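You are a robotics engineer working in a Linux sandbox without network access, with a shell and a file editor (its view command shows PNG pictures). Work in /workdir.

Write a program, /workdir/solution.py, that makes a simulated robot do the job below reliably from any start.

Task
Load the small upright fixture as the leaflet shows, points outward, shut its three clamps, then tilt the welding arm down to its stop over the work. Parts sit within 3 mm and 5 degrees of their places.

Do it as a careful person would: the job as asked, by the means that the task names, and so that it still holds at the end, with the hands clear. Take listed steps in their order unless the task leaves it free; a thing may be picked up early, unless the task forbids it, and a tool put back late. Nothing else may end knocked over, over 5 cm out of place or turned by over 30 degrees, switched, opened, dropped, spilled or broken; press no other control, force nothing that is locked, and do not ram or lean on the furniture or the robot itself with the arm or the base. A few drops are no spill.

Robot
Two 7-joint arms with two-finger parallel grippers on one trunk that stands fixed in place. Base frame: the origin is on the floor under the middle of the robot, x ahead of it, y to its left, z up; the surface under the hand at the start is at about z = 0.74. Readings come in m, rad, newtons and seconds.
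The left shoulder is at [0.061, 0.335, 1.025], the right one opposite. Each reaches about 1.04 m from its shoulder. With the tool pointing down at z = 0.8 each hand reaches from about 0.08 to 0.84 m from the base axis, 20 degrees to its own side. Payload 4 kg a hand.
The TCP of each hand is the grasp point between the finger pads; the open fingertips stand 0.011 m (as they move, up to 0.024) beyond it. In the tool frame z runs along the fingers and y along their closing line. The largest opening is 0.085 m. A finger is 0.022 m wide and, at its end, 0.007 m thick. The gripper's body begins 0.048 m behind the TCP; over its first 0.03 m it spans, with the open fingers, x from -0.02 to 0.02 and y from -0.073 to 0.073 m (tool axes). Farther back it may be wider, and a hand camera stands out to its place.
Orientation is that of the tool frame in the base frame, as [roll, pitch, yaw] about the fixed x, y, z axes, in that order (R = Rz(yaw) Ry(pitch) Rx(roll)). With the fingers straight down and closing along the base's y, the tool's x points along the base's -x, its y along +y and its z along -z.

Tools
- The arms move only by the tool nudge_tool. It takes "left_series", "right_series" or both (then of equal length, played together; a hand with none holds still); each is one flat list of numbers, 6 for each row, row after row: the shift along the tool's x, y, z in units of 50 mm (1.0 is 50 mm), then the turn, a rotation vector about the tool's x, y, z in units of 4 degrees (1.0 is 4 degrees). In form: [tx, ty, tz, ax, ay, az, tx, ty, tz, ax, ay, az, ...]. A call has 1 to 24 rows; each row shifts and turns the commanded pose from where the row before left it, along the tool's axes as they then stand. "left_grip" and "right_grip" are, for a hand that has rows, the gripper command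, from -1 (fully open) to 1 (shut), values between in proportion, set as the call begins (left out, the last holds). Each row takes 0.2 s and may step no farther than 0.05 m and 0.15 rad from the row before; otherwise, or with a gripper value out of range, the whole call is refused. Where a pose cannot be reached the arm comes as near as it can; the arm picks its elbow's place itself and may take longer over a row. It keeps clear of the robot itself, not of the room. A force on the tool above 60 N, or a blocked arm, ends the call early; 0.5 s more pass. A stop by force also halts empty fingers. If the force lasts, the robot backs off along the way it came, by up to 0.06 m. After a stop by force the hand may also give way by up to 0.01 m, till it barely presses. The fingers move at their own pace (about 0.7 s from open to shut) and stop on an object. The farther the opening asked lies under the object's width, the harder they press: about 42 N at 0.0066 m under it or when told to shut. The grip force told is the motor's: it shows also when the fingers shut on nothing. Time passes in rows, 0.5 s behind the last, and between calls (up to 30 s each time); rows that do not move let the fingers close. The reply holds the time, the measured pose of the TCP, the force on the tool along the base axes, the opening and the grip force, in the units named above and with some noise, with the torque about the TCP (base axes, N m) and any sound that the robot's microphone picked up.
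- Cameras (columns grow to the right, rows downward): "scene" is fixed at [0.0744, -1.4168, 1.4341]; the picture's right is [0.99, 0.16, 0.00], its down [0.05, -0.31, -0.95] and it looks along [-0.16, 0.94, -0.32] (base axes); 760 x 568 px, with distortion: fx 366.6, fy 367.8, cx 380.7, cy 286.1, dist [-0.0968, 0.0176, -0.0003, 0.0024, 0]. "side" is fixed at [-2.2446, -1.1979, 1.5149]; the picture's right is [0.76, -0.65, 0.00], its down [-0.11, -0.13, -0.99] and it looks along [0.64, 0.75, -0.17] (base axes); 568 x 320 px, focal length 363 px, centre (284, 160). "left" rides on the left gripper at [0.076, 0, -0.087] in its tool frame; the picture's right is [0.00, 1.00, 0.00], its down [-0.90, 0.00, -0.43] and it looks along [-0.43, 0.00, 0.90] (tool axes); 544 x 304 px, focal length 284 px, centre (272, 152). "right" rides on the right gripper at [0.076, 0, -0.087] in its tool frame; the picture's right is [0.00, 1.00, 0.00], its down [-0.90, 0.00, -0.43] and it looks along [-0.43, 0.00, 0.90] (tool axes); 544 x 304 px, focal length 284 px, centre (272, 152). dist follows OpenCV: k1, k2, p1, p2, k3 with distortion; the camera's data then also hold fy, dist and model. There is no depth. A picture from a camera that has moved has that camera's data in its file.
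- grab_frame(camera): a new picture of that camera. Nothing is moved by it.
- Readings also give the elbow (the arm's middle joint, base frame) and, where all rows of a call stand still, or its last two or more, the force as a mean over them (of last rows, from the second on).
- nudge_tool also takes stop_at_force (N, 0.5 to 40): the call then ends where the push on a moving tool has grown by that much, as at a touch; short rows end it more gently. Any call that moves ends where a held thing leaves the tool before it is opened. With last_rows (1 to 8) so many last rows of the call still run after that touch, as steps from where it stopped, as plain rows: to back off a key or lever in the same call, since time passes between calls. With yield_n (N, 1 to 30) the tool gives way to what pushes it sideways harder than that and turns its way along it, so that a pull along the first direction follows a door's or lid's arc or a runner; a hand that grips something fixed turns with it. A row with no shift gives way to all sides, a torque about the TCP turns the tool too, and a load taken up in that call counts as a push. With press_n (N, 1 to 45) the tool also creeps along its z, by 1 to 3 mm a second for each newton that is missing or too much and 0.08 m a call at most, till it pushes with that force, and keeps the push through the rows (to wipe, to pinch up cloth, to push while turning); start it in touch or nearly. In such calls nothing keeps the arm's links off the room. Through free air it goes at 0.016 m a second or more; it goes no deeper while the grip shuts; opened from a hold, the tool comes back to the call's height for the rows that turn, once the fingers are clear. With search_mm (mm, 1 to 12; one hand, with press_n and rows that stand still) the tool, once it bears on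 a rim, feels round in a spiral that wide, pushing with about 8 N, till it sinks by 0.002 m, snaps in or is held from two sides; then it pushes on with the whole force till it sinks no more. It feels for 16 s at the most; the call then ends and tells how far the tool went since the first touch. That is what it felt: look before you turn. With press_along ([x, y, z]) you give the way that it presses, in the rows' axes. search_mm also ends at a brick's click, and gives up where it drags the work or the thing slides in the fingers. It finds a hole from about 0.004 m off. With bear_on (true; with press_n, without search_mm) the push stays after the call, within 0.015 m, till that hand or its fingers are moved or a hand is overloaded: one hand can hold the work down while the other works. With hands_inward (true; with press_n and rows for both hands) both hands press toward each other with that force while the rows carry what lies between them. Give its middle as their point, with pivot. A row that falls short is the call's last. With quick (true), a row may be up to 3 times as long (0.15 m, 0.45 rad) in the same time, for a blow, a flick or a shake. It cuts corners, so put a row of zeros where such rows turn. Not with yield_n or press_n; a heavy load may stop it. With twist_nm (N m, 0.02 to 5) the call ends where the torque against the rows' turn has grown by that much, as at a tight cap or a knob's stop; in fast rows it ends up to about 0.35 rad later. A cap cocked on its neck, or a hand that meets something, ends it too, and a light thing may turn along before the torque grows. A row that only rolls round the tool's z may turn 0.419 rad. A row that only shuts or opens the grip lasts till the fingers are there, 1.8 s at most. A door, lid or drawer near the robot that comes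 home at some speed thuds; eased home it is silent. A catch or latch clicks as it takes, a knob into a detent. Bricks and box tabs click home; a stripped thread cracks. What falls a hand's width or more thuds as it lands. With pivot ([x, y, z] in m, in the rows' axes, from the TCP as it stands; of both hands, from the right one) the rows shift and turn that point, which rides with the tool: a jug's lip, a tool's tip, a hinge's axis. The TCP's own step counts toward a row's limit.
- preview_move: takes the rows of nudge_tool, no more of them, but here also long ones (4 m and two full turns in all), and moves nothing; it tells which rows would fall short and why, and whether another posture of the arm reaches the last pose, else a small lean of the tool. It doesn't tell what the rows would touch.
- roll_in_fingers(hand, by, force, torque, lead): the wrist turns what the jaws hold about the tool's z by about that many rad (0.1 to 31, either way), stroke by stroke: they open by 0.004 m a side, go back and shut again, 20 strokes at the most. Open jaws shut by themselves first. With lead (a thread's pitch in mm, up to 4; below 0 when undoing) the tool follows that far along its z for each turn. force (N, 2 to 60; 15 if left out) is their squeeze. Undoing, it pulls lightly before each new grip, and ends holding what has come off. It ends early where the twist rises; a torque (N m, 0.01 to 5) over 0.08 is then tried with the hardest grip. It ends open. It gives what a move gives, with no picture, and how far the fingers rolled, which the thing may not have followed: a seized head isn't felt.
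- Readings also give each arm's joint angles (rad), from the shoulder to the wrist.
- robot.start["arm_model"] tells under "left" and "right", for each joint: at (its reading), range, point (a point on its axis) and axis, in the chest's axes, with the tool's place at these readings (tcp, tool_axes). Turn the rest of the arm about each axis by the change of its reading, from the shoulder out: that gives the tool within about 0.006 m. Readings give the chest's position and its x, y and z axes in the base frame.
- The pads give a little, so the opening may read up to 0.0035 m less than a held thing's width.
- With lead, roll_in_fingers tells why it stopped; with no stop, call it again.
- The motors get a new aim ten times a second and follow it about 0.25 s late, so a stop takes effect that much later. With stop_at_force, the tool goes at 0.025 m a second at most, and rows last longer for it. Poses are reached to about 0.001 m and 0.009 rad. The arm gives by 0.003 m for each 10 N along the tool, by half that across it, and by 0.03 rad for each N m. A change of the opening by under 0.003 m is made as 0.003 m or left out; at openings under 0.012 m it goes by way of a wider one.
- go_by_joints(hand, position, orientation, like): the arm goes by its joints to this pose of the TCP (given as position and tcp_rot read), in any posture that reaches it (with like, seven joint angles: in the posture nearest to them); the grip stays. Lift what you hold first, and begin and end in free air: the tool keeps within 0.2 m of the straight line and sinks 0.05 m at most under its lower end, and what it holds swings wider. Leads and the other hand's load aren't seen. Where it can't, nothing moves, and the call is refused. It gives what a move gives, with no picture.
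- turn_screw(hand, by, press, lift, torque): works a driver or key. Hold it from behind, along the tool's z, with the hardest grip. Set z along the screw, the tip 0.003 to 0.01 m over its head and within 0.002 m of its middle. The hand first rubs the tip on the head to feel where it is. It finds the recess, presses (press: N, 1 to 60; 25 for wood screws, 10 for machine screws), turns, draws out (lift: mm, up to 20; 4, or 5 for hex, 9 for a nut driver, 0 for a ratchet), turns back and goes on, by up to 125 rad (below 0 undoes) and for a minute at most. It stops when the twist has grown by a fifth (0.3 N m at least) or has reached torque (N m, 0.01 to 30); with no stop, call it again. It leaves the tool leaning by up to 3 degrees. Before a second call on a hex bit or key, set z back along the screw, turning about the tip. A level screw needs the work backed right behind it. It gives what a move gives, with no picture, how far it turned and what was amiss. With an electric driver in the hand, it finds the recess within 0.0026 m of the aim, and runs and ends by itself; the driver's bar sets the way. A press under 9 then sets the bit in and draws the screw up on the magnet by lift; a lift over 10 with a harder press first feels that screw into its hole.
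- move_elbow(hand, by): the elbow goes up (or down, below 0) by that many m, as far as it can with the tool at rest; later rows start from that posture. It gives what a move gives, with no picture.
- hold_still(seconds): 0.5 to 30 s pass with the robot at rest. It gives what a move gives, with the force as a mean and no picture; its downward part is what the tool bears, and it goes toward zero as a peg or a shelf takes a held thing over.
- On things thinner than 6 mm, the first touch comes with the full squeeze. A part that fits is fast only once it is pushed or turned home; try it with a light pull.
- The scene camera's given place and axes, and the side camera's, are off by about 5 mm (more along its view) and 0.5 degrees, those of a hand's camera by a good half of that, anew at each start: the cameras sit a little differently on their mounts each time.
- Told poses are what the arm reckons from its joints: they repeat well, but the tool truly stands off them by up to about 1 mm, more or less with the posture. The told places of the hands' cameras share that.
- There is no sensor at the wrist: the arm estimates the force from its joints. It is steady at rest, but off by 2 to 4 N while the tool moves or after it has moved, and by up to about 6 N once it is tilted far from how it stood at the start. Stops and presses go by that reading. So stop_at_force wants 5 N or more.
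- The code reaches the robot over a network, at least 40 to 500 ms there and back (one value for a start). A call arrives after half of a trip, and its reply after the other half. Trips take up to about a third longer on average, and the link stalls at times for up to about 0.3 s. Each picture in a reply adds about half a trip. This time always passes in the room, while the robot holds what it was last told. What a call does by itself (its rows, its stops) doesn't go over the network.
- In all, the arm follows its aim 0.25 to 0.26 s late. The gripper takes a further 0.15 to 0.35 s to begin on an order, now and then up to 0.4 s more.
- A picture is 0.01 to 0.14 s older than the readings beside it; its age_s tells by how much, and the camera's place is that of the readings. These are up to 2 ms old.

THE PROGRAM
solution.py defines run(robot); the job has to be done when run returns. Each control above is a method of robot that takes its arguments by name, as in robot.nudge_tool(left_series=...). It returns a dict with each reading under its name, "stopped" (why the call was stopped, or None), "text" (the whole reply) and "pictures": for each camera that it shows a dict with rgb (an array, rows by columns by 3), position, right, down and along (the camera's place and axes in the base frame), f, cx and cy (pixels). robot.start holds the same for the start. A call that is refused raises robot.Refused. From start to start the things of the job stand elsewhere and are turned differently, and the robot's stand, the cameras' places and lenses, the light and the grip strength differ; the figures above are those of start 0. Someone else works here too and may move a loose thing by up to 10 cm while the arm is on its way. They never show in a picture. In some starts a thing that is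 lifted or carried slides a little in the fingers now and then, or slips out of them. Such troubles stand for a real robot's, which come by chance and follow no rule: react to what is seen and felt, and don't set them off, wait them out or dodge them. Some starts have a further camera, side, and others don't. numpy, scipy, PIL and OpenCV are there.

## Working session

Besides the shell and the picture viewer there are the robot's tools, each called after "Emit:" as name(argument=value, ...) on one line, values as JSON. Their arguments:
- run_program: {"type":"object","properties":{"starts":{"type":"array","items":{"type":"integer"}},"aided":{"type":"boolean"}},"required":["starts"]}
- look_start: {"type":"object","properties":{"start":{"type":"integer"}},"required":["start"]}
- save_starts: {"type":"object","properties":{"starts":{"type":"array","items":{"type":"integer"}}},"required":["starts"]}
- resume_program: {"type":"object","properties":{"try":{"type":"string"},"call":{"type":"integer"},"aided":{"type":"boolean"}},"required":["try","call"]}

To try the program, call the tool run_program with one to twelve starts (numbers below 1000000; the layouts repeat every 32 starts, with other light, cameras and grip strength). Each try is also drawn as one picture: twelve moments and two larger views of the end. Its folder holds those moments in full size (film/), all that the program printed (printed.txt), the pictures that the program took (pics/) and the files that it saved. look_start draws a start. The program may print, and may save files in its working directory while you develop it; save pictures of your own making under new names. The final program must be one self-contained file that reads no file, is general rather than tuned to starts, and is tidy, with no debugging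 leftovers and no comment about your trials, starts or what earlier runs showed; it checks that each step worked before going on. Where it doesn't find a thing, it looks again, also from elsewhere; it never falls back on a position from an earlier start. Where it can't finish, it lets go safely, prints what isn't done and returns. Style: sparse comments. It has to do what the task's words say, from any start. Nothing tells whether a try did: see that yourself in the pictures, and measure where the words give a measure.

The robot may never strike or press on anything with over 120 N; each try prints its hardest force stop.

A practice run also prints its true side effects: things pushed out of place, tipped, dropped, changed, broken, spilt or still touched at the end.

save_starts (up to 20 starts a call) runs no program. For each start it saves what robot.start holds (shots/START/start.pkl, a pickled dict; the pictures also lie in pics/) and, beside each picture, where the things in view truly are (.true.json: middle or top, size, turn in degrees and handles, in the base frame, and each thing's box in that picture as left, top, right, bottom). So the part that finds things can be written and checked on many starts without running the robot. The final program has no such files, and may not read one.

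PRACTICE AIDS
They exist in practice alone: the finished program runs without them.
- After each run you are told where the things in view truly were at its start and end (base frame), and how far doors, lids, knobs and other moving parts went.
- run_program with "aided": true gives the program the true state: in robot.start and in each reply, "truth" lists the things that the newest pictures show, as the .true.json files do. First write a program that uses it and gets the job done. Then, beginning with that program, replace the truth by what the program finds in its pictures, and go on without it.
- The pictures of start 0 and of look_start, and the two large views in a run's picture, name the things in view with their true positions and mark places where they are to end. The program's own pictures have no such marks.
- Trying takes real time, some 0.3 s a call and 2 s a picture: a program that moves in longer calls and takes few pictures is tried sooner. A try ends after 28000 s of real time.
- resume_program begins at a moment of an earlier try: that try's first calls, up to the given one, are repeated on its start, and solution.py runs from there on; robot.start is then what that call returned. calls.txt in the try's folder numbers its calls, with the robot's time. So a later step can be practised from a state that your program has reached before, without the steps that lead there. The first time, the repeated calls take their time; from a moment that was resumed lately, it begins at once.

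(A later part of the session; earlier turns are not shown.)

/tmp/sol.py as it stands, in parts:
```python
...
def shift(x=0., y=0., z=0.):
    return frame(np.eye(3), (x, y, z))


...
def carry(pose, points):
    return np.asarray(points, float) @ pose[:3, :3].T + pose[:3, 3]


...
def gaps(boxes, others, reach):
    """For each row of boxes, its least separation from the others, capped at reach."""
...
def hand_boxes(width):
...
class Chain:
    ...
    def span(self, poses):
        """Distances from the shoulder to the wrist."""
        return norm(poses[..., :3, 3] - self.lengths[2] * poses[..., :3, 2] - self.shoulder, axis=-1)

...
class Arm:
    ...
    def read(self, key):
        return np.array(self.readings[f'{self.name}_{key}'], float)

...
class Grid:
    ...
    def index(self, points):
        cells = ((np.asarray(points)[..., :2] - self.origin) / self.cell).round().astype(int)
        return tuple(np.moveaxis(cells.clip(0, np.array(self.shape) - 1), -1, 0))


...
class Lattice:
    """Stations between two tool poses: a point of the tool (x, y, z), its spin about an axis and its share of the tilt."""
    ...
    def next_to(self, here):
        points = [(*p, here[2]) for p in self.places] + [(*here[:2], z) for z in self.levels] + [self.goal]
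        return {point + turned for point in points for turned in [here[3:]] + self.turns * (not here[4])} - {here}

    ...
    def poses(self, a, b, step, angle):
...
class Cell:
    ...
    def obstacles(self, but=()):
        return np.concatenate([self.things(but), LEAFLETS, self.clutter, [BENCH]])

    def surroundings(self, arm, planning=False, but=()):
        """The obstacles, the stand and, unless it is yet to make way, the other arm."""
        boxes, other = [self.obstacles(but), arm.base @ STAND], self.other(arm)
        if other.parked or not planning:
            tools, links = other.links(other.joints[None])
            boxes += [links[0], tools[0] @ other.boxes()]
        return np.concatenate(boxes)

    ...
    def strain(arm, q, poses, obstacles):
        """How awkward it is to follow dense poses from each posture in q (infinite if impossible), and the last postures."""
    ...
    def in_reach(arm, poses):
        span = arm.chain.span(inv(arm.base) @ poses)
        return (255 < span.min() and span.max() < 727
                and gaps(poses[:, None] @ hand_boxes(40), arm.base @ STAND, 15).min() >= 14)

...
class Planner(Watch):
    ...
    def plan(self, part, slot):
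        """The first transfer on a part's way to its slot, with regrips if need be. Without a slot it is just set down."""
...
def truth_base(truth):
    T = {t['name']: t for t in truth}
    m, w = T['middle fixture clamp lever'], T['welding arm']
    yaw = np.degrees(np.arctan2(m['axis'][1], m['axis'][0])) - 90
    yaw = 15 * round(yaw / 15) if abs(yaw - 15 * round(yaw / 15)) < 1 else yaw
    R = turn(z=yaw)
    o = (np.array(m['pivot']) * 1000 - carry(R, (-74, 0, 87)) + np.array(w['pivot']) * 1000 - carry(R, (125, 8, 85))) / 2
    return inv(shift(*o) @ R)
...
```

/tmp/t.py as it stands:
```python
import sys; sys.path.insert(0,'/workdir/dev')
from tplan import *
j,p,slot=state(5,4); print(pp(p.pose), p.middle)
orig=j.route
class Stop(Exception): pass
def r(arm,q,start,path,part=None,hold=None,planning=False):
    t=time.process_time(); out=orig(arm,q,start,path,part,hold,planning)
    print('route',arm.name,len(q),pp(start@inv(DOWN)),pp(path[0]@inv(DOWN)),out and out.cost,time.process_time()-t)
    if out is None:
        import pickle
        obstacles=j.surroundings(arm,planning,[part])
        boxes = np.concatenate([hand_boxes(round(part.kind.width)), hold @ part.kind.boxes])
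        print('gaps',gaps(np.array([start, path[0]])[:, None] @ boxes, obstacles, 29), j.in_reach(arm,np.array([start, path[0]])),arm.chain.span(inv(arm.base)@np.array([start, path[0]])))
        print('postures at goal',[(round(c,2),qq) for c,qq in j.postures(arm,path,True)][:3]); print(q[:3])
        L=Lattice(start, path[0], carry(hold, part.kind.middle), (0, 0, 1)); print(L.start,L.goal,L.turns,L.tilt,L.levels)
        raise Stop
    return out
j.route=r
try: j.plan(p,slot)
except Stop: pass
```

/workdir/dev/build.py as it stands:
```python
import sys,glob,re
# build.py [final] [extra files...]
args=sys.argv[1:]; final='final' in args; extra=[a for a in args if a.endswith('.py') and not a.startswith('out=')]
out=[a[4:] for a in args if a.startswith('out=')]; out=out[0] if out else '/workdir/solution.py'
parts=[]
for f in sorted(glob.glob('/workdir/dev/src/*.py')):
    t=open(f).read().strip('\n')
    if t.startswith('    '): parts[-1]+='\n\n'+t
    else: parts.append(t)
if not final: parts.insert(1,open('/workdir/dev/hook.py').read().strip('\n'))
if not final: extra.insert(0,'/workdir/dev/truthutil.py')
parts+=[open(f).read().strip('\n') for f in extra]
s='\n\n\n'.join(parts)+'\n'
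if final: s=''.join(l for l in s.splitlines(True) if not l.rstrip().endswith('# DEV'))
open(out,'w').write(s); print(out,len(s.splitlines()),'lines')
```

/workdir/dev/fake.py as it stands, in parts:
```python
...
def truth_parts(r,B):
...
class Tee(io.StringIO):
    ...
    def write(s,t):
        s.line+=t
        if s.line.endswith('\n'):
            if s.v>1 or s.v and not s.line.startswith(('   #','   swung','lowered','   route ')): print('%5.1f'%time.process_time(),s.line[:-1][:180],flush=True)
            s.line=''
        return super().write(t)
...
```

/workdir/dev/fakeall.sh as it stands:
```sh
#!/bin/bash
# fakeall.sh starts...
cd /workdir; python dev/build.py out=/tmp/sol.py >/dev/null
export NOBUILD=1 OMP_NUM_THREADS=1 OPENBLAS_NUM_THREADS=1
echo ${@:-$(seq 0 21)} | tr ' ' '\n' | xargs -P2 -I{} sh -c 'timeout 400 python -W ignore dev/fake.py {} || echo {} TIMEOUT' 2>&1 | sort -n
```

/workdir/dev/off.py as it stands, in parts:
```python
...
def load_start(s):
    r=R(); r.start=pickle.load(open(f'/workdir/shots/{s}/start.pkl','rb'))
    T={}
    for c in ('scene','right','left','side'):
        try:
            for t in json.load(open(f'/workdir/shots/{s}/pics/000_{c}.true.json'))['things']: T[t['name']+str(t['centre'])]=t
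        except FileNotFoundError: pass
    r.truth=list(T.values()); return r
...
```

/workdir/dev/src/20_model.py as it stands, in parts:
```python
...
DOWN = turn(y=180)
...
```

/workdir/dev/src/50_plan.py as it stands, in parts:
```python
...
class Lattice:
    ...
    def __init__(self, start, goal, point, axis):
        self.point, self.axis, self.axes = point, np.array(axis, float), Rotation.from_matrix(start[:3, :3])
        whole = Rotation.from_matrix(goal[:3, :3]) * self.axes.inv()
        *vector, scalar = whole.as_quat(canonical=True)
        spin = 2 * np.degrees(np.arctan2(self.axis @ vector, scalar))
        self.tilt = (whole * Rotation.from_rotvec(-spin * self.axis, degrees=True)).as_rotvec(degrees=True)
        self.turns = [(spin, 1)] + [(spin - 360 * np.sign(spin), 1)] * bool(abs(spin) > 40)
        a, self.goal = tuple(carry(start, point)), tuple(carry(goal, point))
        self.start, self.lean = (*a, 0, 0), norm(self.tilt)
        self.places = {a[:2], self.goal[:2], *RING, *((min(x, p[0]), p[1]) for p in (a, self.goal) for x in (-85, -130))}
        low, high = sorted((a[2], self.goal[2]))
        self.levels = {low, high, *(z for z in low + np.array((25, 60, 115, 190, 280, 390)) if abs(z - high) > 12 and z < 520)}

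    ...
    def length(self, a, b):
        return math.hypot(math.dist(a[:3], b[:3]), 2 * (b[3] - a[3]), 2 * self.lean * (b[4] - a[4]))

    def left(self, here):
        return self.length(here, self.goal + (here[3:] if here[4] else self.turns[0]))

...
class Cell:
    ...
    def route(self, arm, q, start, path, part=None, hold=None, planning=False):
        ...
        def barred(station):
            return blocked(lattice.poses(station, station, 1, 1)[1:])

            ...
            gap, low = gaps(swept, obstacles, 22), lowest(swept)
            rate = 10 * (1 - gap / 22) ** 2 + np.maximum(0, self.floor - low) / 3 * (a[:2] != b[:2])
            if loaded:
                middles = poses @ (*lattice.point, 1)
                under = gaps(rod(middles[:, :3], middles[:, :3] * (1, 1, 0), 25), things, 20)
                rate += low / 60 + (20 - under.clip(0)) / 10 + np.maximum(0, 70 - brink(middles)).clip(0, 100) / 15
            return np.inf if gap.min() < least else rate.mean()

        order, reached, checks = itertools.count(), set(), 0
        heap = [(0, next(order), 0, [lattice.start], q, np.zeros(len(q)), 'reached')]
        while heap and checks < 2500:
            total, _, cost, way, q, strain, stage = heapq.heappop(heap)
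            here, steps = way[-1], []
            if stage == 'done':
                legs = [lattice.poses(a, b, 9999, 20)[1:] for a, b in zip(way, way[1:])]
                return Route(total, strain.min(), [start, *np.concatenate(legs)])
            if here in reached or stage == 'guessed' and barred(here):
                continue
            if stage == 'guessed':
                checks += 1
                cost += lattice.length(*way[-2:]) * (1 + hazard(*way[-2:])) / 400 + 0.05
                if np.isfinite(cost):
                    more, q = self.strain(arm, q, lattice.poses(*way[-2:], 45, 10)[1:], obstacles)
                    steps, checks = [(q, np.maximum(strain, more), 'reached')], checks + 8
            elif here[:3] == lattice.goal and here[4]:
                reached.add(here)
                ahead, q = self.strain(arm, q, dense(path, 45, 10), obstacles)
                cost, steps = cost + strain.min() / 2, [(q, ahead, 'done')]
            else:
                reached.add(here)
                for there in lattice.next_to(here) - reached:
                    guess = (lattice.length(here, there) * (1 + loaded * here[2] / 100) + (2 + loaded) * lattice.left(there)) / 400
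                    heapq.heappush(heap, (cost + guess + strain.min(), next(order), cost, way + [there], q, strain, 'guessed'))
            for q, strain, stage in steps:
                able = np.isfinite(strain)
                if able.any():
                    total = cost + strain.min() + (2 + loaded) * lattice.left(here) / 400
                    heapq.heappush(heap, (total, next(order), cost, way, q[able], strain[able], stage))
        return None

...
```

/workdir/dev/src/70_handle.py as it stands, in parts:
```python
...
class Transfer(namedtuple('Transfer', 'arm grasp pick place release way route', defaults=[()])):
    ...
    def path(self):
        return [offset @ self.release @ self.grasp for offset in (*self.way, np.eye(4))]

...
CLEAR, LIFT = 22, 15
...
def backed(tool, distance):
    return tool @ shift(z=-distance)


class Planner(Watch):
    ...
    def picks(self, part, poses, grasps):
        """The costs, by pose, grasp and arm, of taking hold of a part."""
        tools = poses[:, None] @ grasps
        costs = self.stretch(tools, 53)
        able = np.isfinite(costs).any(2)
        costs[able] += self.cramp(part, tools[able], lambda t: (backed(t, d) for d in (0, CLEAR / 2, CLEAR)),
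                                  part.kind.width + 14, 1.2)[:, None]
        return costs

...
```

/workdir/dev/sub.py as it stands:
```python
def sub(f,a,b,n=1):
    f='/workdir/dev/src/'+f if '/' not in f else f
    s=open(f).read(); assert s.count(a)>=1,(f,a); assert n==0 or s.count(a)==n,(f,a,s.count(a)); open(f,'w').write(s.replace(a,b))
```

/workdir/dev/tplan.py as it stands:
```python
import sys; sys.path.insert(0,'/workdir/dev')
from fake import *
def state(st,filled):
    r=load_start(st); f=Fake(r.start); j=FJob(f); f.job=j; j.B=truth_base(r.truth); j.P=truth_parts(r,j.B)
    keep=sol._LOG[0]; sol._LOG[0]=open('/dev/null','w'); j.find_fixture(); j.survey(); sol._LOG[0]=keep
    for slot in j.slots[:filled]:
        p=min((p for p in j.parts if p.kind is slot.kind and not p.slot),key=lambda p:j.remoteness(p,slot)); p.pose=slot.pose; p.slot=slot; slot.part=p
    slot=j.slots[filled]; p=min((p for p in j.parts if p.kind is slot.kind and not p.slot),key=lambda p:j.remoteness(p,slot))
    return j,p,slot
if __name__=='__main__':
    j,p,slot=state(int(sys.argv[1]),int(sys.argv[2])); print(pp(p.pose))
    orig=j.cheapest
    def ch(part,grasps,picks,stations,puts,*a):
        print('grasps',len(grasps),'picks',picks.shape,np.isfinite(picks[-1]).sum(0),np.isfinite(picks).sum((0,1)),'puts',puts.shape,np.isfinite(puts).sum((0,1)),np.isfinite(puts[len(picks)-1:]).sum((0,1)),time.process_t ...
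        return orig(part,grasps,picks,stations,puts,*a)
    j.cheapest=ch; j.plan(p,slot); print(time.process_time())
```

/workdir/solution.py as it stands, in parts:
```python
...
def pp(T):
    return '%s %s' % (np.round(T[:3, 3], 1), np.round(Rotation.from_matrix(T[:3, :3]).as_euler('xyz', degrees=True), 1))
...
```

```bash
cd /workdir && export OMP_NUM_THREADS=1 OPENBLAS_NUM_THREADS=1 && python - <<'EOF'
s=open('/tmp/t.py').read()
s=s.replace("        raise Stop","""        for th in sorted(L.next_to(L.start)):
            if th[3]==0:
                P=L.poses(L.start,th,10,3); g=gaps(P[:,None]@boxes,obstacles,22); print(np.round(th),g[:12].round(1),g.min().round(1),j.in_reach(arm,P),j.strain(arm,q,P[::4],obstacles)[0].min())
        b=start@boxes
        M=np.array([[gaps(x[None,None],o[None],12)[0] for o in obstacles] for x in b])
        i,jj=np.unravel_index(M.argmin(),M.shape)
        print(M.min().round(1),i,jj,obstacles[jj][:3,3].round(),norm(obstacles[jj][:3,:3],axis=0).round())
        raise Stop""")
open('/tmp/t.py','w').write(s)
EOF
timeout 200 python -W ignore /tmp/t.py | cut -c1-400 | tail -22
```

```text
(-104.0, 84.0, 25.0, 0, 0) (-10.579381910792998, 0.0, 236.4143235838616) [(8.999999999999988, 1)] [  0. -22.   0.] {236.4143235838616, 140.0, 305.0, 50.0, 85.0, 215.0, 25.0, 415.0}
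[-130. -210.   25.    0.    0.] [  1.    8.   14.4  15.   15.   15.    7.3  -2.4  -7.5  -8.8 -14.5 -21.9] -21.9 True 0.7292011165117007
[-130.  -90.   25.    0.    0.] [  1.    8.4  15.   15.   15.   15.    8.1  -1.5  -6.4  -8.8 -13.2 -16.4] -16.4 True 0.011073014578015128
[-130.    0.   25.    0.    0.] [ 1.   9.4 15.  15.  15.  15.  11.2  4.6 -2.2 -0.9] -2.2 True 0.0
[-130.   84.   25.    0.    0.] [ 1.   4.5 12.5 15. ] 1.0 True 0.0
[-130.   90.   25.    0.    0.] [ 1.   3.8 11.  15. ] 1.0 True 0.0
[-130.  210.   25.    0.    0.] [ 1.  -3.  -2.   0.6  4.1  7.6 11.1 15.  15.  15.  15.  15. ] -3.0 True 0.0
[-104.   84.   50.    0.    0.] [ 1.  -0.2 -1.3 -2.5] -2.5 True 0.0
[-104.   84.   85.    0.    0.] [ 1.  -0.2 -1.4 -2.6 -3.8 -5.  -5.8 -1.4] -5.8 True 0.0
[-104.   84.  140.    0.    0.] [ 1.  -0.3 -1.7 -3.  -4.3 -5.7 -1.8 -2.3 -2.8  1.   3.9 10.7] -5.7 True 0.0
[-104.   84.  215.    0.    0.] [ 1.  -0.3 -1.7 -3.  -4.3 -5.6 -2.3 -2.3 -2.8  0.7  3.9 10.8] -5.6 True 0.0
[-104.   84.  236.    0.    0.] [ 1.  -0.3 -1.7 -3.  -4.4 -5.7 -1.6 -2.4 -2.8  1.1  4.1 10.7] -5.7 True 0.0
[-104.   84.  305.    0.    0.] [ 1.  -0.4 -1.7 -3.  -4.4 -5.7 -1.4 -2.4 -2.8  1.3  4.6 10.6] -5.7 True 0.0
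[-104.   84.  415.    0.    0.] [ 1.  -0.4 -1.7 -3.1 -4.4 -5.8 -1.1 -2.5 -2.5  1.7  5.5 10.6] -5.8 True 0.0
[-85.   0.  25.   0.   0.] [ 1.   5.3  9.   8.9  5.   1.4 -2.1 -5.6 -5.2 -9.3] -9.3 True 0.0
[-11.   0.  25.   0.   0.] [  1.   -0.4  -2.5  -4.   -7.  -14.5 -20.3 -17.1 -16.9 -19.3 -22.5 -20.8] -22.5 True 0.0
[-11.   0. 236.   0.   0.] [  1.    0.1   2.8   3.6  -3.8  -8.   -3.8  -8.   -9.3 -11.8 -13.2 -12.4] -13.6 True 0.0
[ -10. -240.   25.    0.    0.] [  1.    4.9   8.2   7.6   2.3  -1.9  -6.2  -9.3  -8.   -9.5 -18.4 -27.3] -30.8 True 0.0
[-10. 240.  25.   0.   0.] [  1.   -7.  -13.6 -17.6 -19.7 -18.2 -17.3 -13.6 -12.6 -13.1  -8.2  -1. ] -19.7 True 0.0
[ 150. -240.   25.    0.    0.] [  1.    1.2   0.8   0.4  -2.7 -11.8 -18.3 -20.4 -16.9 -20.7 -19.8 -20.4] -32.1 True 0.0
[150. 240.  25.   0.   0.] [  1.   -8.2 -16.3 -17.7 -20.1 -21.  -21.9 -22.8 -21.8 -24.1 -27.4 -27.4] -27.4 False 1.13044141886731
1.0 10 34 [-45. 132. 152.] [16.  5.  5.]
```

```bash
cd /workdir && export OMP_NUM_THREADS=1 OPENBLAS_NUM_THREADS=1 && cat > /tmp/e.py <<'EOF'
import sys,re; sys.path.insert(0,'/workdir/dev')
from sub import sub
sub('50_plan.py',"for x in (-85, -130))}","for x in (-85, -130, -170))}")
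sub('70_handle.py',"lambda t: (backed(t, d) for d in (0, CLEAR / 2, CLEAR)),","lambda t: (t, backed(t, CLEAR / 2), backed(t, CLEAR), shift(z=LIFT) @ t),")
EOF
python /tmp/e.py; (timeout 100 python -W ignore dev/tplan.py 1 4 > /tmp/a1.txt 2>&1 &); timeout 100 python -W ignore dev/tplan.py 5 4 | cut -c1-200 | tail -22; sleep 5; cut -c1-200 /tmp/a1.txt | tail -22
```

```text
   trial 1 left [ -2.  291.2  31.9] [ 0.  0. 60.] [-20.8  36.  101.7] [-22.   0.  90.] 9.8 inf (0, 1)
   trial 0 left [-38.  228.8  31.9] [   0.    0. -120.] [-20.8 -36.  101.7] [ 22.   0. -90.] 9.9 0.4 (0, 1)
   trial 1 left [-38.  228.8  31.9] [   0.    0. -120.] [-20.8 -36.  101.7] [ 22.   0. -90.] 10.2 inf (0, 1)
   trial 0 right [-40.  225.4  31.9] [ 0.  0. 60.] [-18.8 -40.  101.7] [-22.   0.  90.] 10.0 0.1 (0, 1)
   trial 1 right [-40.  225.4  31.9] [ 0.  0. 60.] [-18.8 -40.  101.7] [-22.   0.  90.] 10.1 inf (0, 1)
   trial 0 right [-104.    84.    31.9] [  0.   0. -99.] [ 140.  -124.    31.9] [  0.   0. -90.] 8.8 0.6 (0, 1)
   trial 1 right [-104.    84.    31.9] [  0.   0. -99.] [ 140.  -124.    31.9] [  0.   0. -90.] 9.4 inf (0, 1)
   trial 0 right [-101.2  101.6   28.4] [  0. -15.  81.] [ 140.  -106.2   28.4] [  0. -15.  90.] 9.7 0.8 (0, 1)
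   trial 1 right [-101.2  101.6   28.4] [  0. -15.  81.] [ 140.  -106.2   28.4] [  0. -15.  90.] 10.4 inf (0, 1)
   trial 0 right [ -4.  287.7  31.9] [   0.    0. -120.] [-18.8  32.  101.7] [ 22.   0. -90.] 10.8 -0.3 (0, 1)
   trial 1 right [ -4.  287.7  31.9] [   0.    0. -120.] [-18.8  32.  101.7] [ 22.   0. -90.] 10.5 inf (0, 1)
   trial 0 right [-100.   109.5   28.4] [  0.  15. -99.] [140.  -98.2  28.4] [  0.  15. -90.] 10.9 0.8 (0, 1)
   trial 1 right [-100.   109.5   28.4] [  0.  15. -99.] [140.  -98.2  28.4] [  0.  15. -90.] 11.7 inf (0, 1)
   trial 0 right [-107.2   63.6   33.2] [-0.  8. 81.] [ 140.  -144.7   33.2] [ 0.  8. 90.] 11.0 0.6 (0, 1)
   trial 1 right [-107.2   63.6   33.2] [-0.  8. 81.] [ 140.  -144.7   33.2] [ 0.  8. 90.] 11.6 inf (0, 1)
   trial 0 left [ -4.  287.7  31.9] [   0.    0. -120.] [-20.8  32.  101.7] [ 22.   0. -90.] 11.4 0.1 (0, 1)
   trial 1 left [ -4.  287.7  31.9] [   0.    0. -120.] [-20.8  32.  101.7] [ 22.   0. -90.] 11.5 inf (0, 1)
   trial 0 left [ -6.3 283.7  33.2] [ 0.  8. 60.] [-21.3  27.3 102.9] [-22.2   7.4  87. ] 11.7 -0.0 (0, 1)
   trial 1 left [ -6.3 283.7  33.2] [ 0.  8. 60.] [-21.3  27.3 102.9] [-22.2   7.4  87. ] 11.7 inf (0, 1)
   trial 0 right [-36.  232.3  31.9] [ 0.  0. 60.] [-18.8 -32.  101.7] [-22.   0.  90.] 12.2 0.1 (0, 1)
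   trial 1 right [-36.  232.3  31.9] [ 0.  0. 60.] [-18.8 -32.  101.7] [-22.   0.  90.] 12.3 inf (0, 1)
48.579807062
   trial 1 left [-106.5   75.3   31.9] [ 0.  0. 82.] [-20.8  32.  101.7] [ 22.   0. -90.] 7.9 inf (0, 1)
   trial 0 left [-106.5   75.3   31.9] [ 0.  0. 82.] [-18.8 -32.  101.7] [-22.   0.  90.] 8.5 0.1 (0, 1)
   trial 1 left [-106.5   75.3   31.9] [ 0.  0. 82.] [-18.8 -32.  101.7] [-22.   0.  90.] 8.6 inf (0, 1)
   trial 0 left [-107.    71.4   31.9] [  0.   0. -98.] [-20.8 -36.  101.7] [ 22.   0. -90.] 8.5 0.3 (0, 1)
   trial 1 left [-107.    71.4   31.9] [  0.   0. -98.] [-20.8 -36.  101.7] [ 22.   0. -90.] 8.8 inf (0, 1)
   trial 0 right [-107.    71.4   31.9] [  0.   0. -98.] [-20.8  36.  101.7] [-22.   0.  90.] 8.9 0.5 (0, 1)
   trial 1 right [-107.    71.4   31.9] [  0.   0. -98.] [-20.8  36.  101.7] [-22.   0.  90.] 9.4 inf (0, 1)
   trial 0 right [-106.5   75.3   31.9] [ 0.  0. 82.] [-18.8 -32.  101.7] [-22.   0.  90.] 9.0 1.1 (0, 1)
   trial 1 right [-106.5   75.3   31.9] [ 0.  0. 82.] [-18.8 -32.  101.7] [-22.   0.  90.] 10.1 inf (0, 1)
   trial 0 right [-107.    71.4   31.9] [  0.   0. -98.] [-20.8 -36.  101.7] [ 22.   0. -90.] 9.0 0.9 (0, 1)
   trial 1 right [-107.    71.4   31.9] [  0.   0. -98.] [-20.8 -36.  101.7] [ 22.   0. -90.] 9.9 inf (0, 1)
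   trial 0 right [-106.5   75.3   31.9] [ 0.  0. 82.] [-18.8  32.  101.7] [ 22.   0. -90.] 9.1 0.3 (0, 1)
   trial 1 right [-106.5   75.3   31.9] [ 0.  0. 82.] [-18.8  32.  101.7] [ 22.   0. -90.] 9.4 inf (0, 1)
   trial 0 left [-107.    71.4   31.9] [  0.   0. -98.] [-20.8  36.  101.7] [-22.   0.  90.] 9.1 -0.3 (0, 1)
   trial 1 left [-107.    71.4   31.9] [  0.   0. -98.] [-20.8  36.  101.7] [-22.   0.  90.] 8.8 inf (0, 1)
   trial 0 left [-106.5   75.3   31.9] [ 0.  0. 82.] [-18.8  32.  101.7] [ 22.   0. -90.] 9.6 0.7 (0, 1)
   trial 1 left [-106.5   75.3   31.9] [ 0.  0. 82.] [-18.8  32.  101.7] [ 22.   0. -90.] 10.3 inf (0, 1)
   trial 0 left [-105.8   79.9   33.2] [  0.   8. -98.] [-21.3 -27.3 102.9] [ 22.2   7.4 -87. ] 10.5 0.3 (0, 1)
   trial 1 left [-105.8   79.9   33.2] [  0.   8. -98.] [-21.3 -27.3 102.9] [ 22.2   7.4 -87. ] 10.8 inf (0, 1)
   trial 0 left [-107.6   67.4   31.9] [ 0.  0. 82.] [-18.8 -40.  101.7] [-22.   0.  90.] 10.7 0.1 (0, 1)
   trial 1 left [-107.6   67.4   31.9] [ 0.  0. 82.] [-18.8 -40.  101.7] [-22.   0.  90.] 10.7 inf (0, 1)
   trial 0 left [-105.8   79.9   33.2] [  0.   8. -98.] [-21.3  27.3 102.9] [-22.2   7.4  87. ] 10.8 -0.3 (0, 1)
```

```bash
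cd /workdir && export OMP_NUM_THREADS=1 OPENBLAS_NUM_THREADS=1 && cat > /tmp/t.py <<'EOF'
import sys; sys.path.insert(0,'/workdir/dev')
from tplan import *
j,p,slot=state(1,4); print(pp(p.pose), p.middle)
orig=j.route
class Stop(Exception): pass
def r(arm,q,start,path,part=None,hold=None,planning=False):
    t=time.process_time(); out=orig(arm,q,start,path,part,hold,planning)
    print('route',arm.name,len(q),pp(start@inv(DOWN)),pp(path[0]@inv(DOWN)),out and out.cost,time.process_time()-t)
    if out is None:
        obstacles=j.surroundings(arm,planning,[part])
        boxes = np.concatenate([hand_boxes(round(part.kind.width)), hold @ part.kind.boxes])
        print('gaps',gaps(np.array([start, path[0]])[:, None] @ boxes, obstacles, 29), j.in_reach(arm,np.array([start, path[0]])),arm.chain.span(inv(arm.base)@np.array([start, path[0]])))
        o2=j.strain
        def strain(arm,q,poses,ob):
            c,e=o2(arm,q,poses,ob); print(pp(poses[0]@inv(DOWN)),pp(poses[-1]@inv(DOWN)),len(c),c.min().round(2),e[np.argmin(c)]); return c,e
        j.strain=strain; orig(arm,q,start,path,part,hold,planning)
        raise Stop
    return out
j.route=r
try: j.plan(p,slot)
except Stop: pass
EOF
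timeout 200 python -W ignore /tmp/t.py | cut -c1-200 > /tmp/a.txt; wc -l /tmp/a.txt; head -40 /tmp/a.txt
```

```text
278 /tmp/a.txt
[-102.  107.   10.] [ 0.  0. -8.] [-102.  107.   10.]
   trial 0 left [-105.8   79.9   33.2] [  0.   8. -98.] [-19.3 -27.3 102.9] [ 22.2   7.4 -87. ] 6.2 0.3 (0, 1)
   trial 0 right [-107.1   70.7   33.2] [ 0.  8. 82.] [-19.3 -36.7 102.9] [-22.2   7.4  87. ] 6.3 0.6 (0, 1)
   trial 0 left [-106.5   75.3   31.9] [ 0.  0. 82.] [-20.8 -32.  101.7] [-22.   0.  90.] 6.4 0.1 (0, 1)
route left 19 [-106.5   75.3   46.9] [ 0.  0. 82.] [-20.8 -32.  256.7] [-22.   0.  90.] None 1.03771448
gaps [15.   16.56] True [423.15 562.48]
[-107.7   75.1   84.7] [-7.3 -0.7 84.7] [-110.2   75.   160.3] [-22.   0.  90.] 19 0.0 [ 1.07  0.39 -0.29  2.02  0.71  0.79 -0.28]
[-107.2   75.2   84.5] [-4.4 -0.5 83.6] [-110.2   75.   235.3] [-22.   0.  90.] 19 0.0 [ 0.94  0.27 -0.44  1.89  0.59  1.   -0.12]
[-106.5   75.3   85.2] [ 0.  0. 82.] [-106.5   75.3  161.9] [ 0.  0. 82.] 19 0.0 [ 1.01  0.41 -0.    1.84  0.    0.89  0.7 ]
[-106.5   75.3   84.9] [ 0.  0. 82.] [-106.5   75.3  236.9] [ 0.  0. 82.] 19 0.0 [ 1.01  0.32 -0.    1.71  0.    1.11  0.7 ]
[-107.2   75.2   88.8] [-4.4 -0.5 83.6] [-110.2   75.   256.7] [-22.   0.  90.] 19 0.0 [ 0.91  0.25 -0.47  1.85  0.57  1.06 -0.07]
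[-106.5   75.3   89.2] [ 0.  0. 82.] [-106.5   75.3  258.3] [ 0.  0. 82.] 19 0.0 [ 1.01  0.29 -0.    1.67  0.    1.18  0.7 ]
[-106.5   75.3   76.9] [ 0.  0. 82.] [-106.5   75.3  106.9] [ 0.  0. 82.] 19 0.0 [ 1.01  0.51 -0.    1.91  0.    0.72  0.7 ]
[-107.7   75.1   66.3] [-7.3 -0.7 84.7] [-110.2   75.   105.3] [-22.   0.  90.] 19 0.0 [ 1.18  0.49 -0.15  2.09  0.81  0.63 -0.42]
[-106.5   75.3   71.9] [ 0.  0. 82.] [-106.5   75.3   71.9] [ 0.  0. 82.] 19 0.0 [ 1.01  0.58 -0.    1.94  0.    0.62  0.7 ]
[-107.7   75.1   54.7] [-7.3 -0.7 84.7] [-110.2   75.    70.3] [-22.   0.  90.] 19 0.0 [ 0.85  0.67 -0.62  2.1   1.2   0.81 -0.8 ]
[-107.7   75.1  101.3] [-7.3 -0.7 84.7] [-110.2   75.   160.3] [-22.   0.  90.] 17 0.0 [ 1.05  0.39 -0.32  2.02  0.72  0.8  -0.3 ]
[-106.5   75.3  101.9] [ 0.  0. 82.] [-106.5   75.3  161.9] [ 0.  0. 82.] 17 0.0 [ 1.01  0.41 -0.    1.84  0.    0.89  0.7 ]
[-107.4   75.2  112.7] [-5.5 -0.6 84. ] [-110.2   75.   235.3] [-22.   0.  90.] 17 0.0 [ 0.92  0.28 -0.46  1.89  0.6   1.   -0.12]
[-106.5   75.3  106.9] [ 0.  0. 82.] [-106.5   75.3  106.9] [ 0.  0. 82.] 17 0.0 [ 1.01  0.51 -0.    1.91  0.    0.72  0.7 ]
[-106.5   75.3  113.1] [ 0.  0. 82.] [-106.5   75.3  236.9] [ 0.  0. 82.] 17 0.0 [ 1.01  0.32 -0.    1.71  0.    1.11  0.7 ]
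[-107.7   75.1   83. ] [-7.3 -0.7 84.7] [-110.2   75.   105.3] [-22.   0.  90.] 17 0.0 [ 1.16  0.49 -0.18  2.09  0.83  0.64 -0.44]
[-107.2   75.2  108.8] [-4.4 -0.5 83.6] [-110.2   75.   256.7] [-22.   0.  90.] 17 0.0 [ 0.89  0.25 -0.49  1.85  0.57  1.06 -0.08]
[-106.5   75.3  109.2] [ 0.  0. 82.] [-106.5   75.3  258.3] [ 0.  0. 82.] 17 0.0 [ 1.01  0.29 -0.    1.67  0.    1.18  0.7 ]
[-106.5   75.3  134.4] [ 0.  0. 82.] [-106.5   75.3  161.9] [ 0.  0. 82.] 15 0.0 [ 1.01  0.41 -0.    1.84  0.    0.89  0.7 ]
[-107.7   75.1  124.7] [-7.3 -0.7 84.7] [-110.2   75.   160.3] [-22.   0.  90.] 15 0.0 [ 1.02  0.39 -0.36  2.02  0.74  0.81 -0.31]
[-110.2   75.   132.8] [-22.   0.  90.] [-110.2   75.   160.3] [-22.   0.  90.] 11 0.0 [ 1.12  0.38 -0.23  2.02  0.68  0.77 -0.26]
[-110.2   75.   100.3] [-22.   0.  90.] [-110.2   75.   160.3] [-22.   0.  90.] 11 0.0 [ 0.73  0.49 -0.77  2.01  0.92  0.95 -0.49]
[-110.2   75.   111.5] [-22.   0.  90.] [-110.2   75.   235.3] [-22.   0.  90.] 11 0.0 [ 0.64  0.36 -0.86  1.88  0.75  1.1  -0.26]
[-110.2   75.   107.6] [-22.   0.  90.] [-110.2   75.   256.7] [-22.   0.  90.] 11 0.0 [ 0.61  0.33 -0.88  1.84  0.71  1.15 -0.21]
[-107.7   75.1   46.3] [-7.3 -0.7 84.7] [-110.2   75.    45.3] [-22.   0.  90.] 19 0.0 [ 0.9   0.72 -0.56  2.12  1.28  0.77 -0.89]
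[-107.    75.2   86.6] [-3.1 -0.4 83.2] [-110.2   75.   325.3] [-22.   0.  90.] 19 0.0 [ 0.84  0.19 -0.54  1.69  0.5   1.25  0.05]
[-134.5   58.3   46.9] [ 0.  0. 82.] [-134.5   58.3   46.9] [ 0.  0. 82.] 19 0.0 [ 1.09  0.63  0.01  1.96 -0.01  0.55  0.63]
[-106.5   75.3   86.9] [ 0.  0. 82.] [-106.5   75.3  326.9] [ 0.  0. 82.] 19 0.0 [ 1.01  0.25 -0.    1.5   0.    1.39  0.7 ]
[-107.7   75.1  149.7] [-7.3 -0.7 84.7] [-110.2   75.   235.3] [-22.   0.  90.] 15 0.0 [ 0.9   0.28 -0.49  1.89  0.61  1.01 -0.13]
[-134.5   75.3   46.9] [ 0.  0. 82.] [-134.5   75.3   46.9] [ 0.  0. 82.] 19 0.0 [ 1.07  0.61  0.    2.01 -0.    0.52  0.65]
[-117.1   69.5   46.3] [-7.3 -0.7 84.7] [-138.2   58.    45.3] [-22.   0.  90.] 19 0.54 [-2.21 -0.72  2.6   2.12  1.27  0.76 -0.9 ]
[-106.5   75.3  150.2] [ 0.  0. 82.] [-106.5   75.3  236.9] [ 0.  0. 82.] 15 0.0 [ 1.01  0.32 -0.    1.71  0.    1.11  0.7 ]
[-134.5   58.3   71.9] [ 0.  0. 82.] [-134.5   58.3   71.9] [ 0.  0. 82.] 17 0.0 [ 1.09  0.58  0.    1.94 -0.    0.62  0.62]
[-110.2   75.   148.6] [-22.   0.  90.] [-110.2   75.   235.3] [-22.   0.  90.] 11 0.0 [ 1.06  0.26 -0.29  1.9   0.55  0.98 -0.07]
```

```bash
cd /workdir && export OMP_NUM_THREADS=1 OPENBLAS_NUM_THREADS=1 && grep -n "\[ *-20.8" /tmp/a.txt | head; tail -5 /tmp/a.txt; python - <<'EOF'
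s=open('/tmp/t.py').read()
a=s.index("        o2=j.strain"); b=s.index("        raise Stop")
s=s[:a]+"""        L=Lattice(start, path[0], carry(hold, part.kind.middle), (0, 0, 1)); print(L.start,L.goal,L.turns,L.tilt,L.levels)
        a=(*L.start[:2],L.goal[2],*L.turns[0]); b=L.goal+L.turns[0]
        P=L.poses(a,b,10,3); print(gaps(P[:,None]@boxes,obstacles,22).round(1), j.in_reach(arm,P)); print(pp(P[-1]@inv(DOWN)))
"""+s[b:]
open('/tmp/t2.py','w').write(s)
EOF
timeout 200 python -W ignore /tmp/t2.py | cut -c1-300 | tail -4
```

```text
4:   trial 0 left [-106.5   75.3   31.9] [ 0.  0. 82.] [-20.8 -32.  101.7] [-22.   0.  90.] 6.4 0.1 (0, 1)
5:route left 19 [-106.5   75.3   46.9] [ 0.  0. 82.] [-20.8 -32.  256.7] [-22.   0.  90.] None 1.03771448
127:[-106.1   35.7  185.6] [-5.5 -0.6 84. ] [-20.8 -32.  256.7] [-22.   0.  90.] 17 0.0 [ 0.9   0.54 -0.46  1.42  0.66  1.19  0.04]
130:[-111.8   53.8  180.8] [-4.4 -0.5 83.6] [-20.8 -32.  256.7] [-22.   0.  90.] 17 0.0 [ 0.89  0.54 -0.47  1.42  0.66  1.19  0.04]
178:[-87.8  48.2 240.6] [-22.   0.  90.] [-20.8 -32.  256.7] [-22.   0.  90.] 13 0.0 [ 0.93  0.53 -0.4   1.42  0.62  1.17  0.07]
191:[-85.1  48.4 241.8] [-5.5 -0.6 84. ] [-20.8 -32.  256.7] [-22.   0.  90.] 14 0.0 [ 0.87  0.55 -0.5   1.42  0.68  1.2   0.03]
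204:[-108.8   35.5  184.4] [-22.   0.  90.] [-20.8 -32.  256.7] [-22.   0.  90.] 12 0.0 [ 0.98  0.52 -0.33  1.43  0.58  1.15  0.1 ]
212:[-114.7   53.6  179.6] [-22.   0.  90.] [-20.8 -32.  256.7] [-22.   0.  90.] 12 0.0 [ 0.98  0.52 -0.32  1.43  0.58  1.15  0.1 ]
272:[-148.9   57.4  131.8] [-3.6 -0.4 83.3] [-20.8 -32.  256.7] [-22.   0.  90.] 14 0.0 [ 0.91  0.54 -0.43  1.42  0.64  1.18  0.05]
[-134.5   58.3  236.9] [ 0.  0. 82.] [-134.5   58.3  236.9] [ 0.  0. 82.] 14 0.0 [ 1.07  0.32 -0.02  1.71  0.01  1.12  0.61]
[-174.5   75.3   46.9] [ 0.  0. 82.] [-174.5   75.3   46.9] [ 0.  0. 82.] 14 0.0 [ 1.17  0.59  0.01  2.07 -0.01  0.49  0.56]
[-104.5   39.3  235.3] [-22.   0.  90.] [-93.2 -32.  235.3] [-22.   0.  90.] 13 0.0 [ 1.04  0.51 -0.42  1.55  0.64  1.15 -0.12]
[-138.2   75.   235.3] [-22.   0.  90.] [-138.2   75.   235.3] [-22.   0.  90.] 13 0.37 [ 0.99  0.26 -0.46  1.91  0.59  1.02 -0.19]
[-138.2  -32.   100.3] [-22.   0.  90.] [-138.2  -32.   160.3] [-22.   0.  90.] 12 0.0 [ 0.95  0.67 -0.73  1.69  0.92  1.14 -0.5 ]
gaps [15.   16.56] True [423.15 562.48]
(-102.00000000000001, 107.0, 25.0, 0, 0) (-12.579381910792998, 0.0, 236.4143235838616) [(7.999999999999988, 1)] [ -0. -22.   0.] {236.4143235838616, 140.0, 305.0, 50.0, 85.0, 215.0, 25.0, 415.0}
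[22.  22.  22.  22.  22.  22.  22.  22.  22.  19.  15.  12.6 10.2  9.6 16.6] True
[-20.8 -32.  256.7] [-22.   0.  90.]
```

```bash
cd /workdir && export OMP_NUM_THREADS=1 OPENBLAS_NUM_THREADS=1 && cat > /tmp/e.py <<'EOF'
import sys,re; sys.path.insert(0,'/workdir/dev')
from sub import sub
sub('50_plan.py',"""        while heap and checks < 2500:
""","""        while heap:
""")
sub('50_plan.py',"""            if here in reached or stage == 'guessed' and barred(here):
""","""            if here in reached or checks > 2000 and here[:3] != lattice.goal or stage == 'guessed' and barred(here):
""")
sub('50_plan.py',"""                    guess = (lattice.length(here, there) * (1 + loaded * here[2] / 100) + (2 + loaded) * lattice.left(there)) / 400
""","""                    guess = lattice.length(here, there) * (1 + loaded * (here[2] + there[2]) / 150) / 400 + outlook(there)
""")
sub('50_plan.py',"""                    total = cost + strain.min() + (2 + loaded) * lattice.left(here) / 400
""","""                    total = cost + strain.min() + outlook(here)
""")
sub('50_plan.py',"""        order, reached, checks =""","""        def outlook(station):
            return lattice.left(station) * (2 + loaded * (0.6 + (station[2] + lattice.goal[2]) / 120)) / 400

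        order, reached, checks =""")
EOF
python /tmp/e.py; (timeout 100 python -W ignore dev/tplan.py 1 4 > /tmp/a1.txt 2>&1 &); timeout 100 python -W ignore dev/tplan.py 5 4 | cut -c1-200 | tail -22; sleep 5; cut -c1-200 /tmp/a1.txt | tail -22
```

```text
[-104.   84.   10.] [ 0.  0. -9.]
grasps 1152 picks (1, 1152, 2) [111 111] [111 111] puts (192, 1152, 2) [848 848] [848 848] 5.677541413
   trial 0 right [-98.3 120.2  27.7] [  0.   8. -99.] [-19.2  36.7  97.8] [ 22.2   7.4 -87. ] 9.7 0.2 (0, 1)
   trial 1 right [-98.3 120.2  27.7] [  0.   8. -99.] [-19.2  36.7  97.8] [ 22.2   7.4 -87. ] 9.9 0.9 (0, 1)
grasps 71 picks (147, 71, 2) [22 22] [2812 2923] puts (338, 71, 2) [3182 3293] [364 364] 7.301269097
   trial 0 right [-33.7 236.3  33.2] [   0.    8. -120.] [-19.3 -27.3 102.9] [ 22.2   7.4 -87. ] 6.3 0.2 (0, 1)
   trial 0 right [-104.    84.    26.4] [ 0.  0. 81.] [-20.  260.   26.4] [ 0.  0. 60.] 4.2 0.2 (0, 1)
   trial 0 right [-84.  271.3  33.2] [ 0.  8. 90.] [-19.3  27.3 102.9] [-22.2   7.4  87. ] 6.2 0.5 (0, 1)
   trial 0 right [-84.  216.7  33.2] [  0.   8. -90.] [-19.3 -27.3 102.9] [ 22.2   7.4 -87. ] 6.2 0.2 (0, 1)
   trial 1 right [-33.7 236.3  33.2] [   0.    8. -120.] [-19.3 -27.3 102.9] [ 22.2   7.4 -87. ] 6.5 0.7 (0, 1)
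   trial 0 left [-20.  287.3  33.2] [ 0.  8. 90.] [-19.3  27.3 102.9] [-22.2   7.4  87. ] 6.6 -0.0 (0, 1)
   trial 0 right [-104.5   80.7   27.7] [  0.   8. -99.] [-20.  256.7  27.7] [  0.   8. -90.] 4.3 0.2 (0, 1)
   trial 1 left [-20.  287.3  33.2] [ 0.  8. 90.] [-19.3  27.3 102.9] [-22.2   7.4  87. ] 6.6 0.7 (0, 1)
   trial 0 left [-33.7 236.3  33.2] [   0.    8. -120.] [-19.3 -27.3 102.9] [ 22.2   7.4 -87. ] 6.7 0.4 (0, 1)
   trial 1 right [-104.    84.    26.4] [ 0.  0. 81.] [-20.  260.   26.4] [ 0.  0. 60.] 4.4 0.1 (0, 1)
   chain 34 [('right', array([-20., 260.,  10.]), 4.5), ('right', array([-11.,   0.,  81.]), 7.2)]
9.786794512
[-102.  107.   10.] [ 0.  0. -8.]
grasps 1152 picks (1, 1152, 2) [142 142] [142 142] puts (192, 1152, 2) [848 848] [848 848] 5.609759128
   trial 0 left [-105.8   79.9   33.2] [  0.   8. -98.] [-19.3 -27.3 102.9] [ 22.2   7.4 -87. ] 6.2 0.3 (0, 1)
   trial 0 right [-107.1   70.7   33.2] [ 0.  8. 82.] [-19.3 -36.7 102.9] [-22.2   7.4  87. ] 6.3 0.6 (0, 1)
   trial 0 left [-106.5   75.3   31.9] [ 0.  0. 82.] [-20.8 -32.  101.7] [-22.   0.  90.] 6.4 0.1 (0, 1)
   trial 1 left [-106.5   75.3   31.9] [ 0.  0. 82.] [-20.8 -32.  101.7] [-22.   0.  90.] 6.5 0.4 (0, 1)
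   trial 1 left [-105.8   79.9   33.2] [  0.   8. -98.] [-19.3 -27.3 102.9] [ 22.2   7.4 -87. ] 6.5 0.4 (0, 1)
   chain 21 [('left', array([-13.,   0.,  81.]), 6.9)]
6.991492965
```

```bash
cd /workdir && sed -i 's/timeout 400/timeout 270/' dev/fakeall.sh && dev/fakeall.sh 1 2 3 5 8 12
```

```text
load the left upright: no way to move the upright on
load the left upright: no way to move the upright on
load the left upright: no way to move the upright on
load the left upright: no way to move the upright on
load the left upright: no way to move the upright on
load the left upright: no way to move the upright on
load the left upright: no way to move the upright on
load the left upright: no way to move the upright on
load the left upright: no way to move the upright on
load the left upright: no way to move the upright on
1 parts 5 t=660 calls=275 swings=40 pics=61 cpu=58 r_ l> r_ l> l_ l> l_ l> l> 
2 parts 5 t=705 calls=298 swings=30 pics=65 cpu=62 r_ r> r_ l> r_ r> r_ r> r_ r> 
3 parts 5 t=566 calls=231 swings=35 pics=52 cpu=48 l> r> l_ l> l_ l> l> 
5 parts 5 t=633 calls=267 swings=21 pics=60 cpu=57 l> r_ l> l_ l> l_ l> l_ l> 
8 parts 5 t=281 calls=116 swings=23 pics=27 cpu=45 r> r> l_ l> ! ! ! ! ! ! ! ! ! ! ['load the left upright', 'load the cross tube', 'check the parts', 'shut the left clamp', 'shut the right clamp', 'shut the middle clamp', 'tilt the welding arm']
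12 parts 5 t=603 calls=240 swings=44 pics=52 cpu=53 l> r> l_ l> l_ l> l> 
```

```bash
cd /workdir && export OMP_NUM_THREADS=1 OPENBLAS_NUM_THREADS=1 && timeout 100 python -W ignore dev/tplan.py 8 3 2>&1| cut -c1-200 | tail -32; python - <<'EOF'
import sys; sys.path.insert(0,'/workdir/dev')
from fake import *
r=load_start(8); B=truth_base(r.truth); print(inv(B)[:3,3]); print([(p.kind.name,pp(p.pose),p.middle) for p in truth_parts(r,B)]); print(carry(B,[(60,335,1025),(60,-335,1025)]))
EOF
```

```text
[ 16.6 285.8  12.5] [-12.  90.   0.]
grasps 166 picks (1, 166, 2) [0 0] [0 0] puts (1, 166, 2) [3 3] [3 3] 5.527192721
grasps 47 picks (284, 47, 2) [0 0] [ 989 1804] puts (284, 47, 2) [1517 2913] [3 3] 7.191428442
7.307958017
[523.14 -92.3  740.  ]
[('foot', '[-101.4 -236.8    0. ] [  0.   0. -68.]', array([-101.43, -236.77,   11.  ])), ('upright', '[-122.3  229.4   12.5] [ 5. 90.  0.]', array([-30.71, 221.44,  12.5 ])), ('foot', '[  59.8 -211.3    0. ] [ 0.  0. 83.]', array([  59.79, -211.31,   11.  ])), ('upright', '[ 16.6 285.8  12.5] [-12.  90.   0.]', array([106.46, 304.87,  12.5 ])), ('cross tube', '[-115.6   -0.6   10. ] [ 0.  0. 13.]', array([-115.57,   -0.6 ,   10.  ]))]
[[-629.63  -25.34  285.  ]
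 [-155.87 -499.11  285.  ]]<sys>:0: UserWarning: Gimbal lock detected. Setting third angle to zero since it is not possible to uniquely determine all angles.
```

Emit:
run_program(starts=[3], aided=true)

```text
start 3: the program crashed; ended at 756 s after 424 calls; force stops 0; side effects: stand foot1 is still touched; picture: runs/011_start3/film.png
truly, at the start (base frame, m): spigot foot middle [0.354, -0.252, 0.751], turned 50.0 degrees; pointed upright middle [0.398, 0.162, 0.752], turned -87.0 degrees; spigot foot middle [0.578, -0.215, 0.751], turned -45.0 degrees; pointed upright middle [0.444, 0.241, 0.752], turned -98.0 degrees; short cross tube middle [0.324, -0.004, 0.75], turned 82.0 degrees; right fixture clamp plunger middle [0.436, -0.162, 0.892], slid to 0.0121 (shut -0.001, open 0.014); left fixture clamp plunger middle [0.436, 0.073, 0.892], slid to 0.0121 (shut -0.001, open 0.014); left fixture clamp lever middle [0.395, 0.089, 0.892], turned to 98.0 degrees (shut 0.0, open 98.0); right fixture clamp lever middle [0.395, -0.179, 0.892], turned to 98.0 degrees (shut 0.0, open 98.0); welding arm middle [0.559, -0.037, 0.932], turned to 0.0 degrees (shut 0.0, open 50.0); middle fixture clamp lever middle [0.376, -0.045, 0.862], turned to 98.0 degrees (shut 0.0, open 98.0); middle fixture clamp plunger middle [0.392, -0.045, 0.822], slid to 0.0121 (shut -0.001, open 0.014); leaflet middle [0.794, -0.045, 1.013], turned -90.0 degrees; clamp bridge middle [0.415, 0.338, 0.748], turned -90.0 degrees; star nut middle [0.535, 0.33, 0.751], turned -90.0 degrees; clamp bridge middle [0.415, 0.395, 0.748], turned -90.0 degrees
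truly, at the end (base frame, m): spigot foot middle [0.435, -0.12, 0.781], turned 90.0 degrees; pointed upright middle [0.398, 0.162, 0.752], turned -87.0 degrees; spigot foot middle [0.399, 0.065, 0.923], turned 90.0 degrees; pointed upright middle [0.444, 0.241, 0.752], turned -98.0 degrees; short cross tube middle [0.324, -0.004, 0.75], turned 82.0 degrees; left fixture clamp lever middle [0.394, 0.094, 0.892], turned to 89.6 degrees (shut 0.0, open 98.0); middle fixture clamp lever middle [0.376, -0.045, 0.862], turned to 98.0 degrees (shut 0.0, open 98.0); middle fixture clamp plunger middle [0.392, -0.045, 0.822], slid to 0.0121 (shut -0.001, open 0.014); welding arm middle [0.559, -0.037, 0.932], turned to 0.0 degrees (shut 0.0, open 50.0); right fixture clamp lever middle [0.395, -0.179, 0.892], turned to 98.0 degrees (shut 0.0, open 98.0); clamp bridge middle [0.415, 0.338, 0.748], turned -90.0 degrees; star nut middle [0.535, 0.33, 0.751], turned -90.0 degrees; clamp bridge middle [0.415, 0.395, 0.748], turned -90.0 degrees; leaflet middle [0.794, -0.045, 1.013], turned -90.0 degrees; star nut middle [0.535, 0.395, 0.751], turned -90.0 degrees
truly, parts that move: right fixture clamp plunger slides from -1 (shut) to 14 (open) mm: 12.1 at the start, 12.1 to 12.1 on the way, 12.1 at the end; left fixture clamp plunger slides from -1 (shut) to 14 (open) mm: 12.1 at the start, 12.1 to 12.1 on the way, 12.1 at the end; left fixture clamp lever turns from 0 (shut) to 98 (open) degrees: 98 at the start, 89.6 to 98 on the way, 89.6 at the end; right fixture clamp lever turns from 0 (shut) to 98 (open) degrees: 98 at the start, 98 to 98 on the way, 98 at the end; welding arm turns from 0 (shut) to 50 (open) degrees: 0 at the start, 0 to 0 on the way, 0 at the end;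 middle fixture clamp lever turns from 0 (shut) to 98 (open) degrees: 98 at the start, 98 to 98 on the way, 98 at the end; middle fixture clamp plunger slides from -1 (shut) to 14 (open) mm: 12.1 at the start, 12.1 to 12.2 on the way, 12.1 at the end
Traceback (most recent call last):
  File "solution.py", line 1663, in run
    Job(robot).work()
    ~~~~~~~~~~~~~~~^^
  File "solution.py", line 1654, in work
    self.shut(lever)
    ~~~~~~~~~^^^^^^^
  File "solution.py", line 1600, in shut
    arm.go(path[1:2], step=5, touch=10)
    ~~~~~~^^^^^^^^^^^^^^^^^^^^^^^^^^^^^
  File "solution.py", line 527, in go
    raise Setback(trouble)
<run_path>.Setback: stopped in row 4 (right hand): the force on the tool changed by as much as was asked; the commanded pose now lies on the row's line, as far along as the tool got
```

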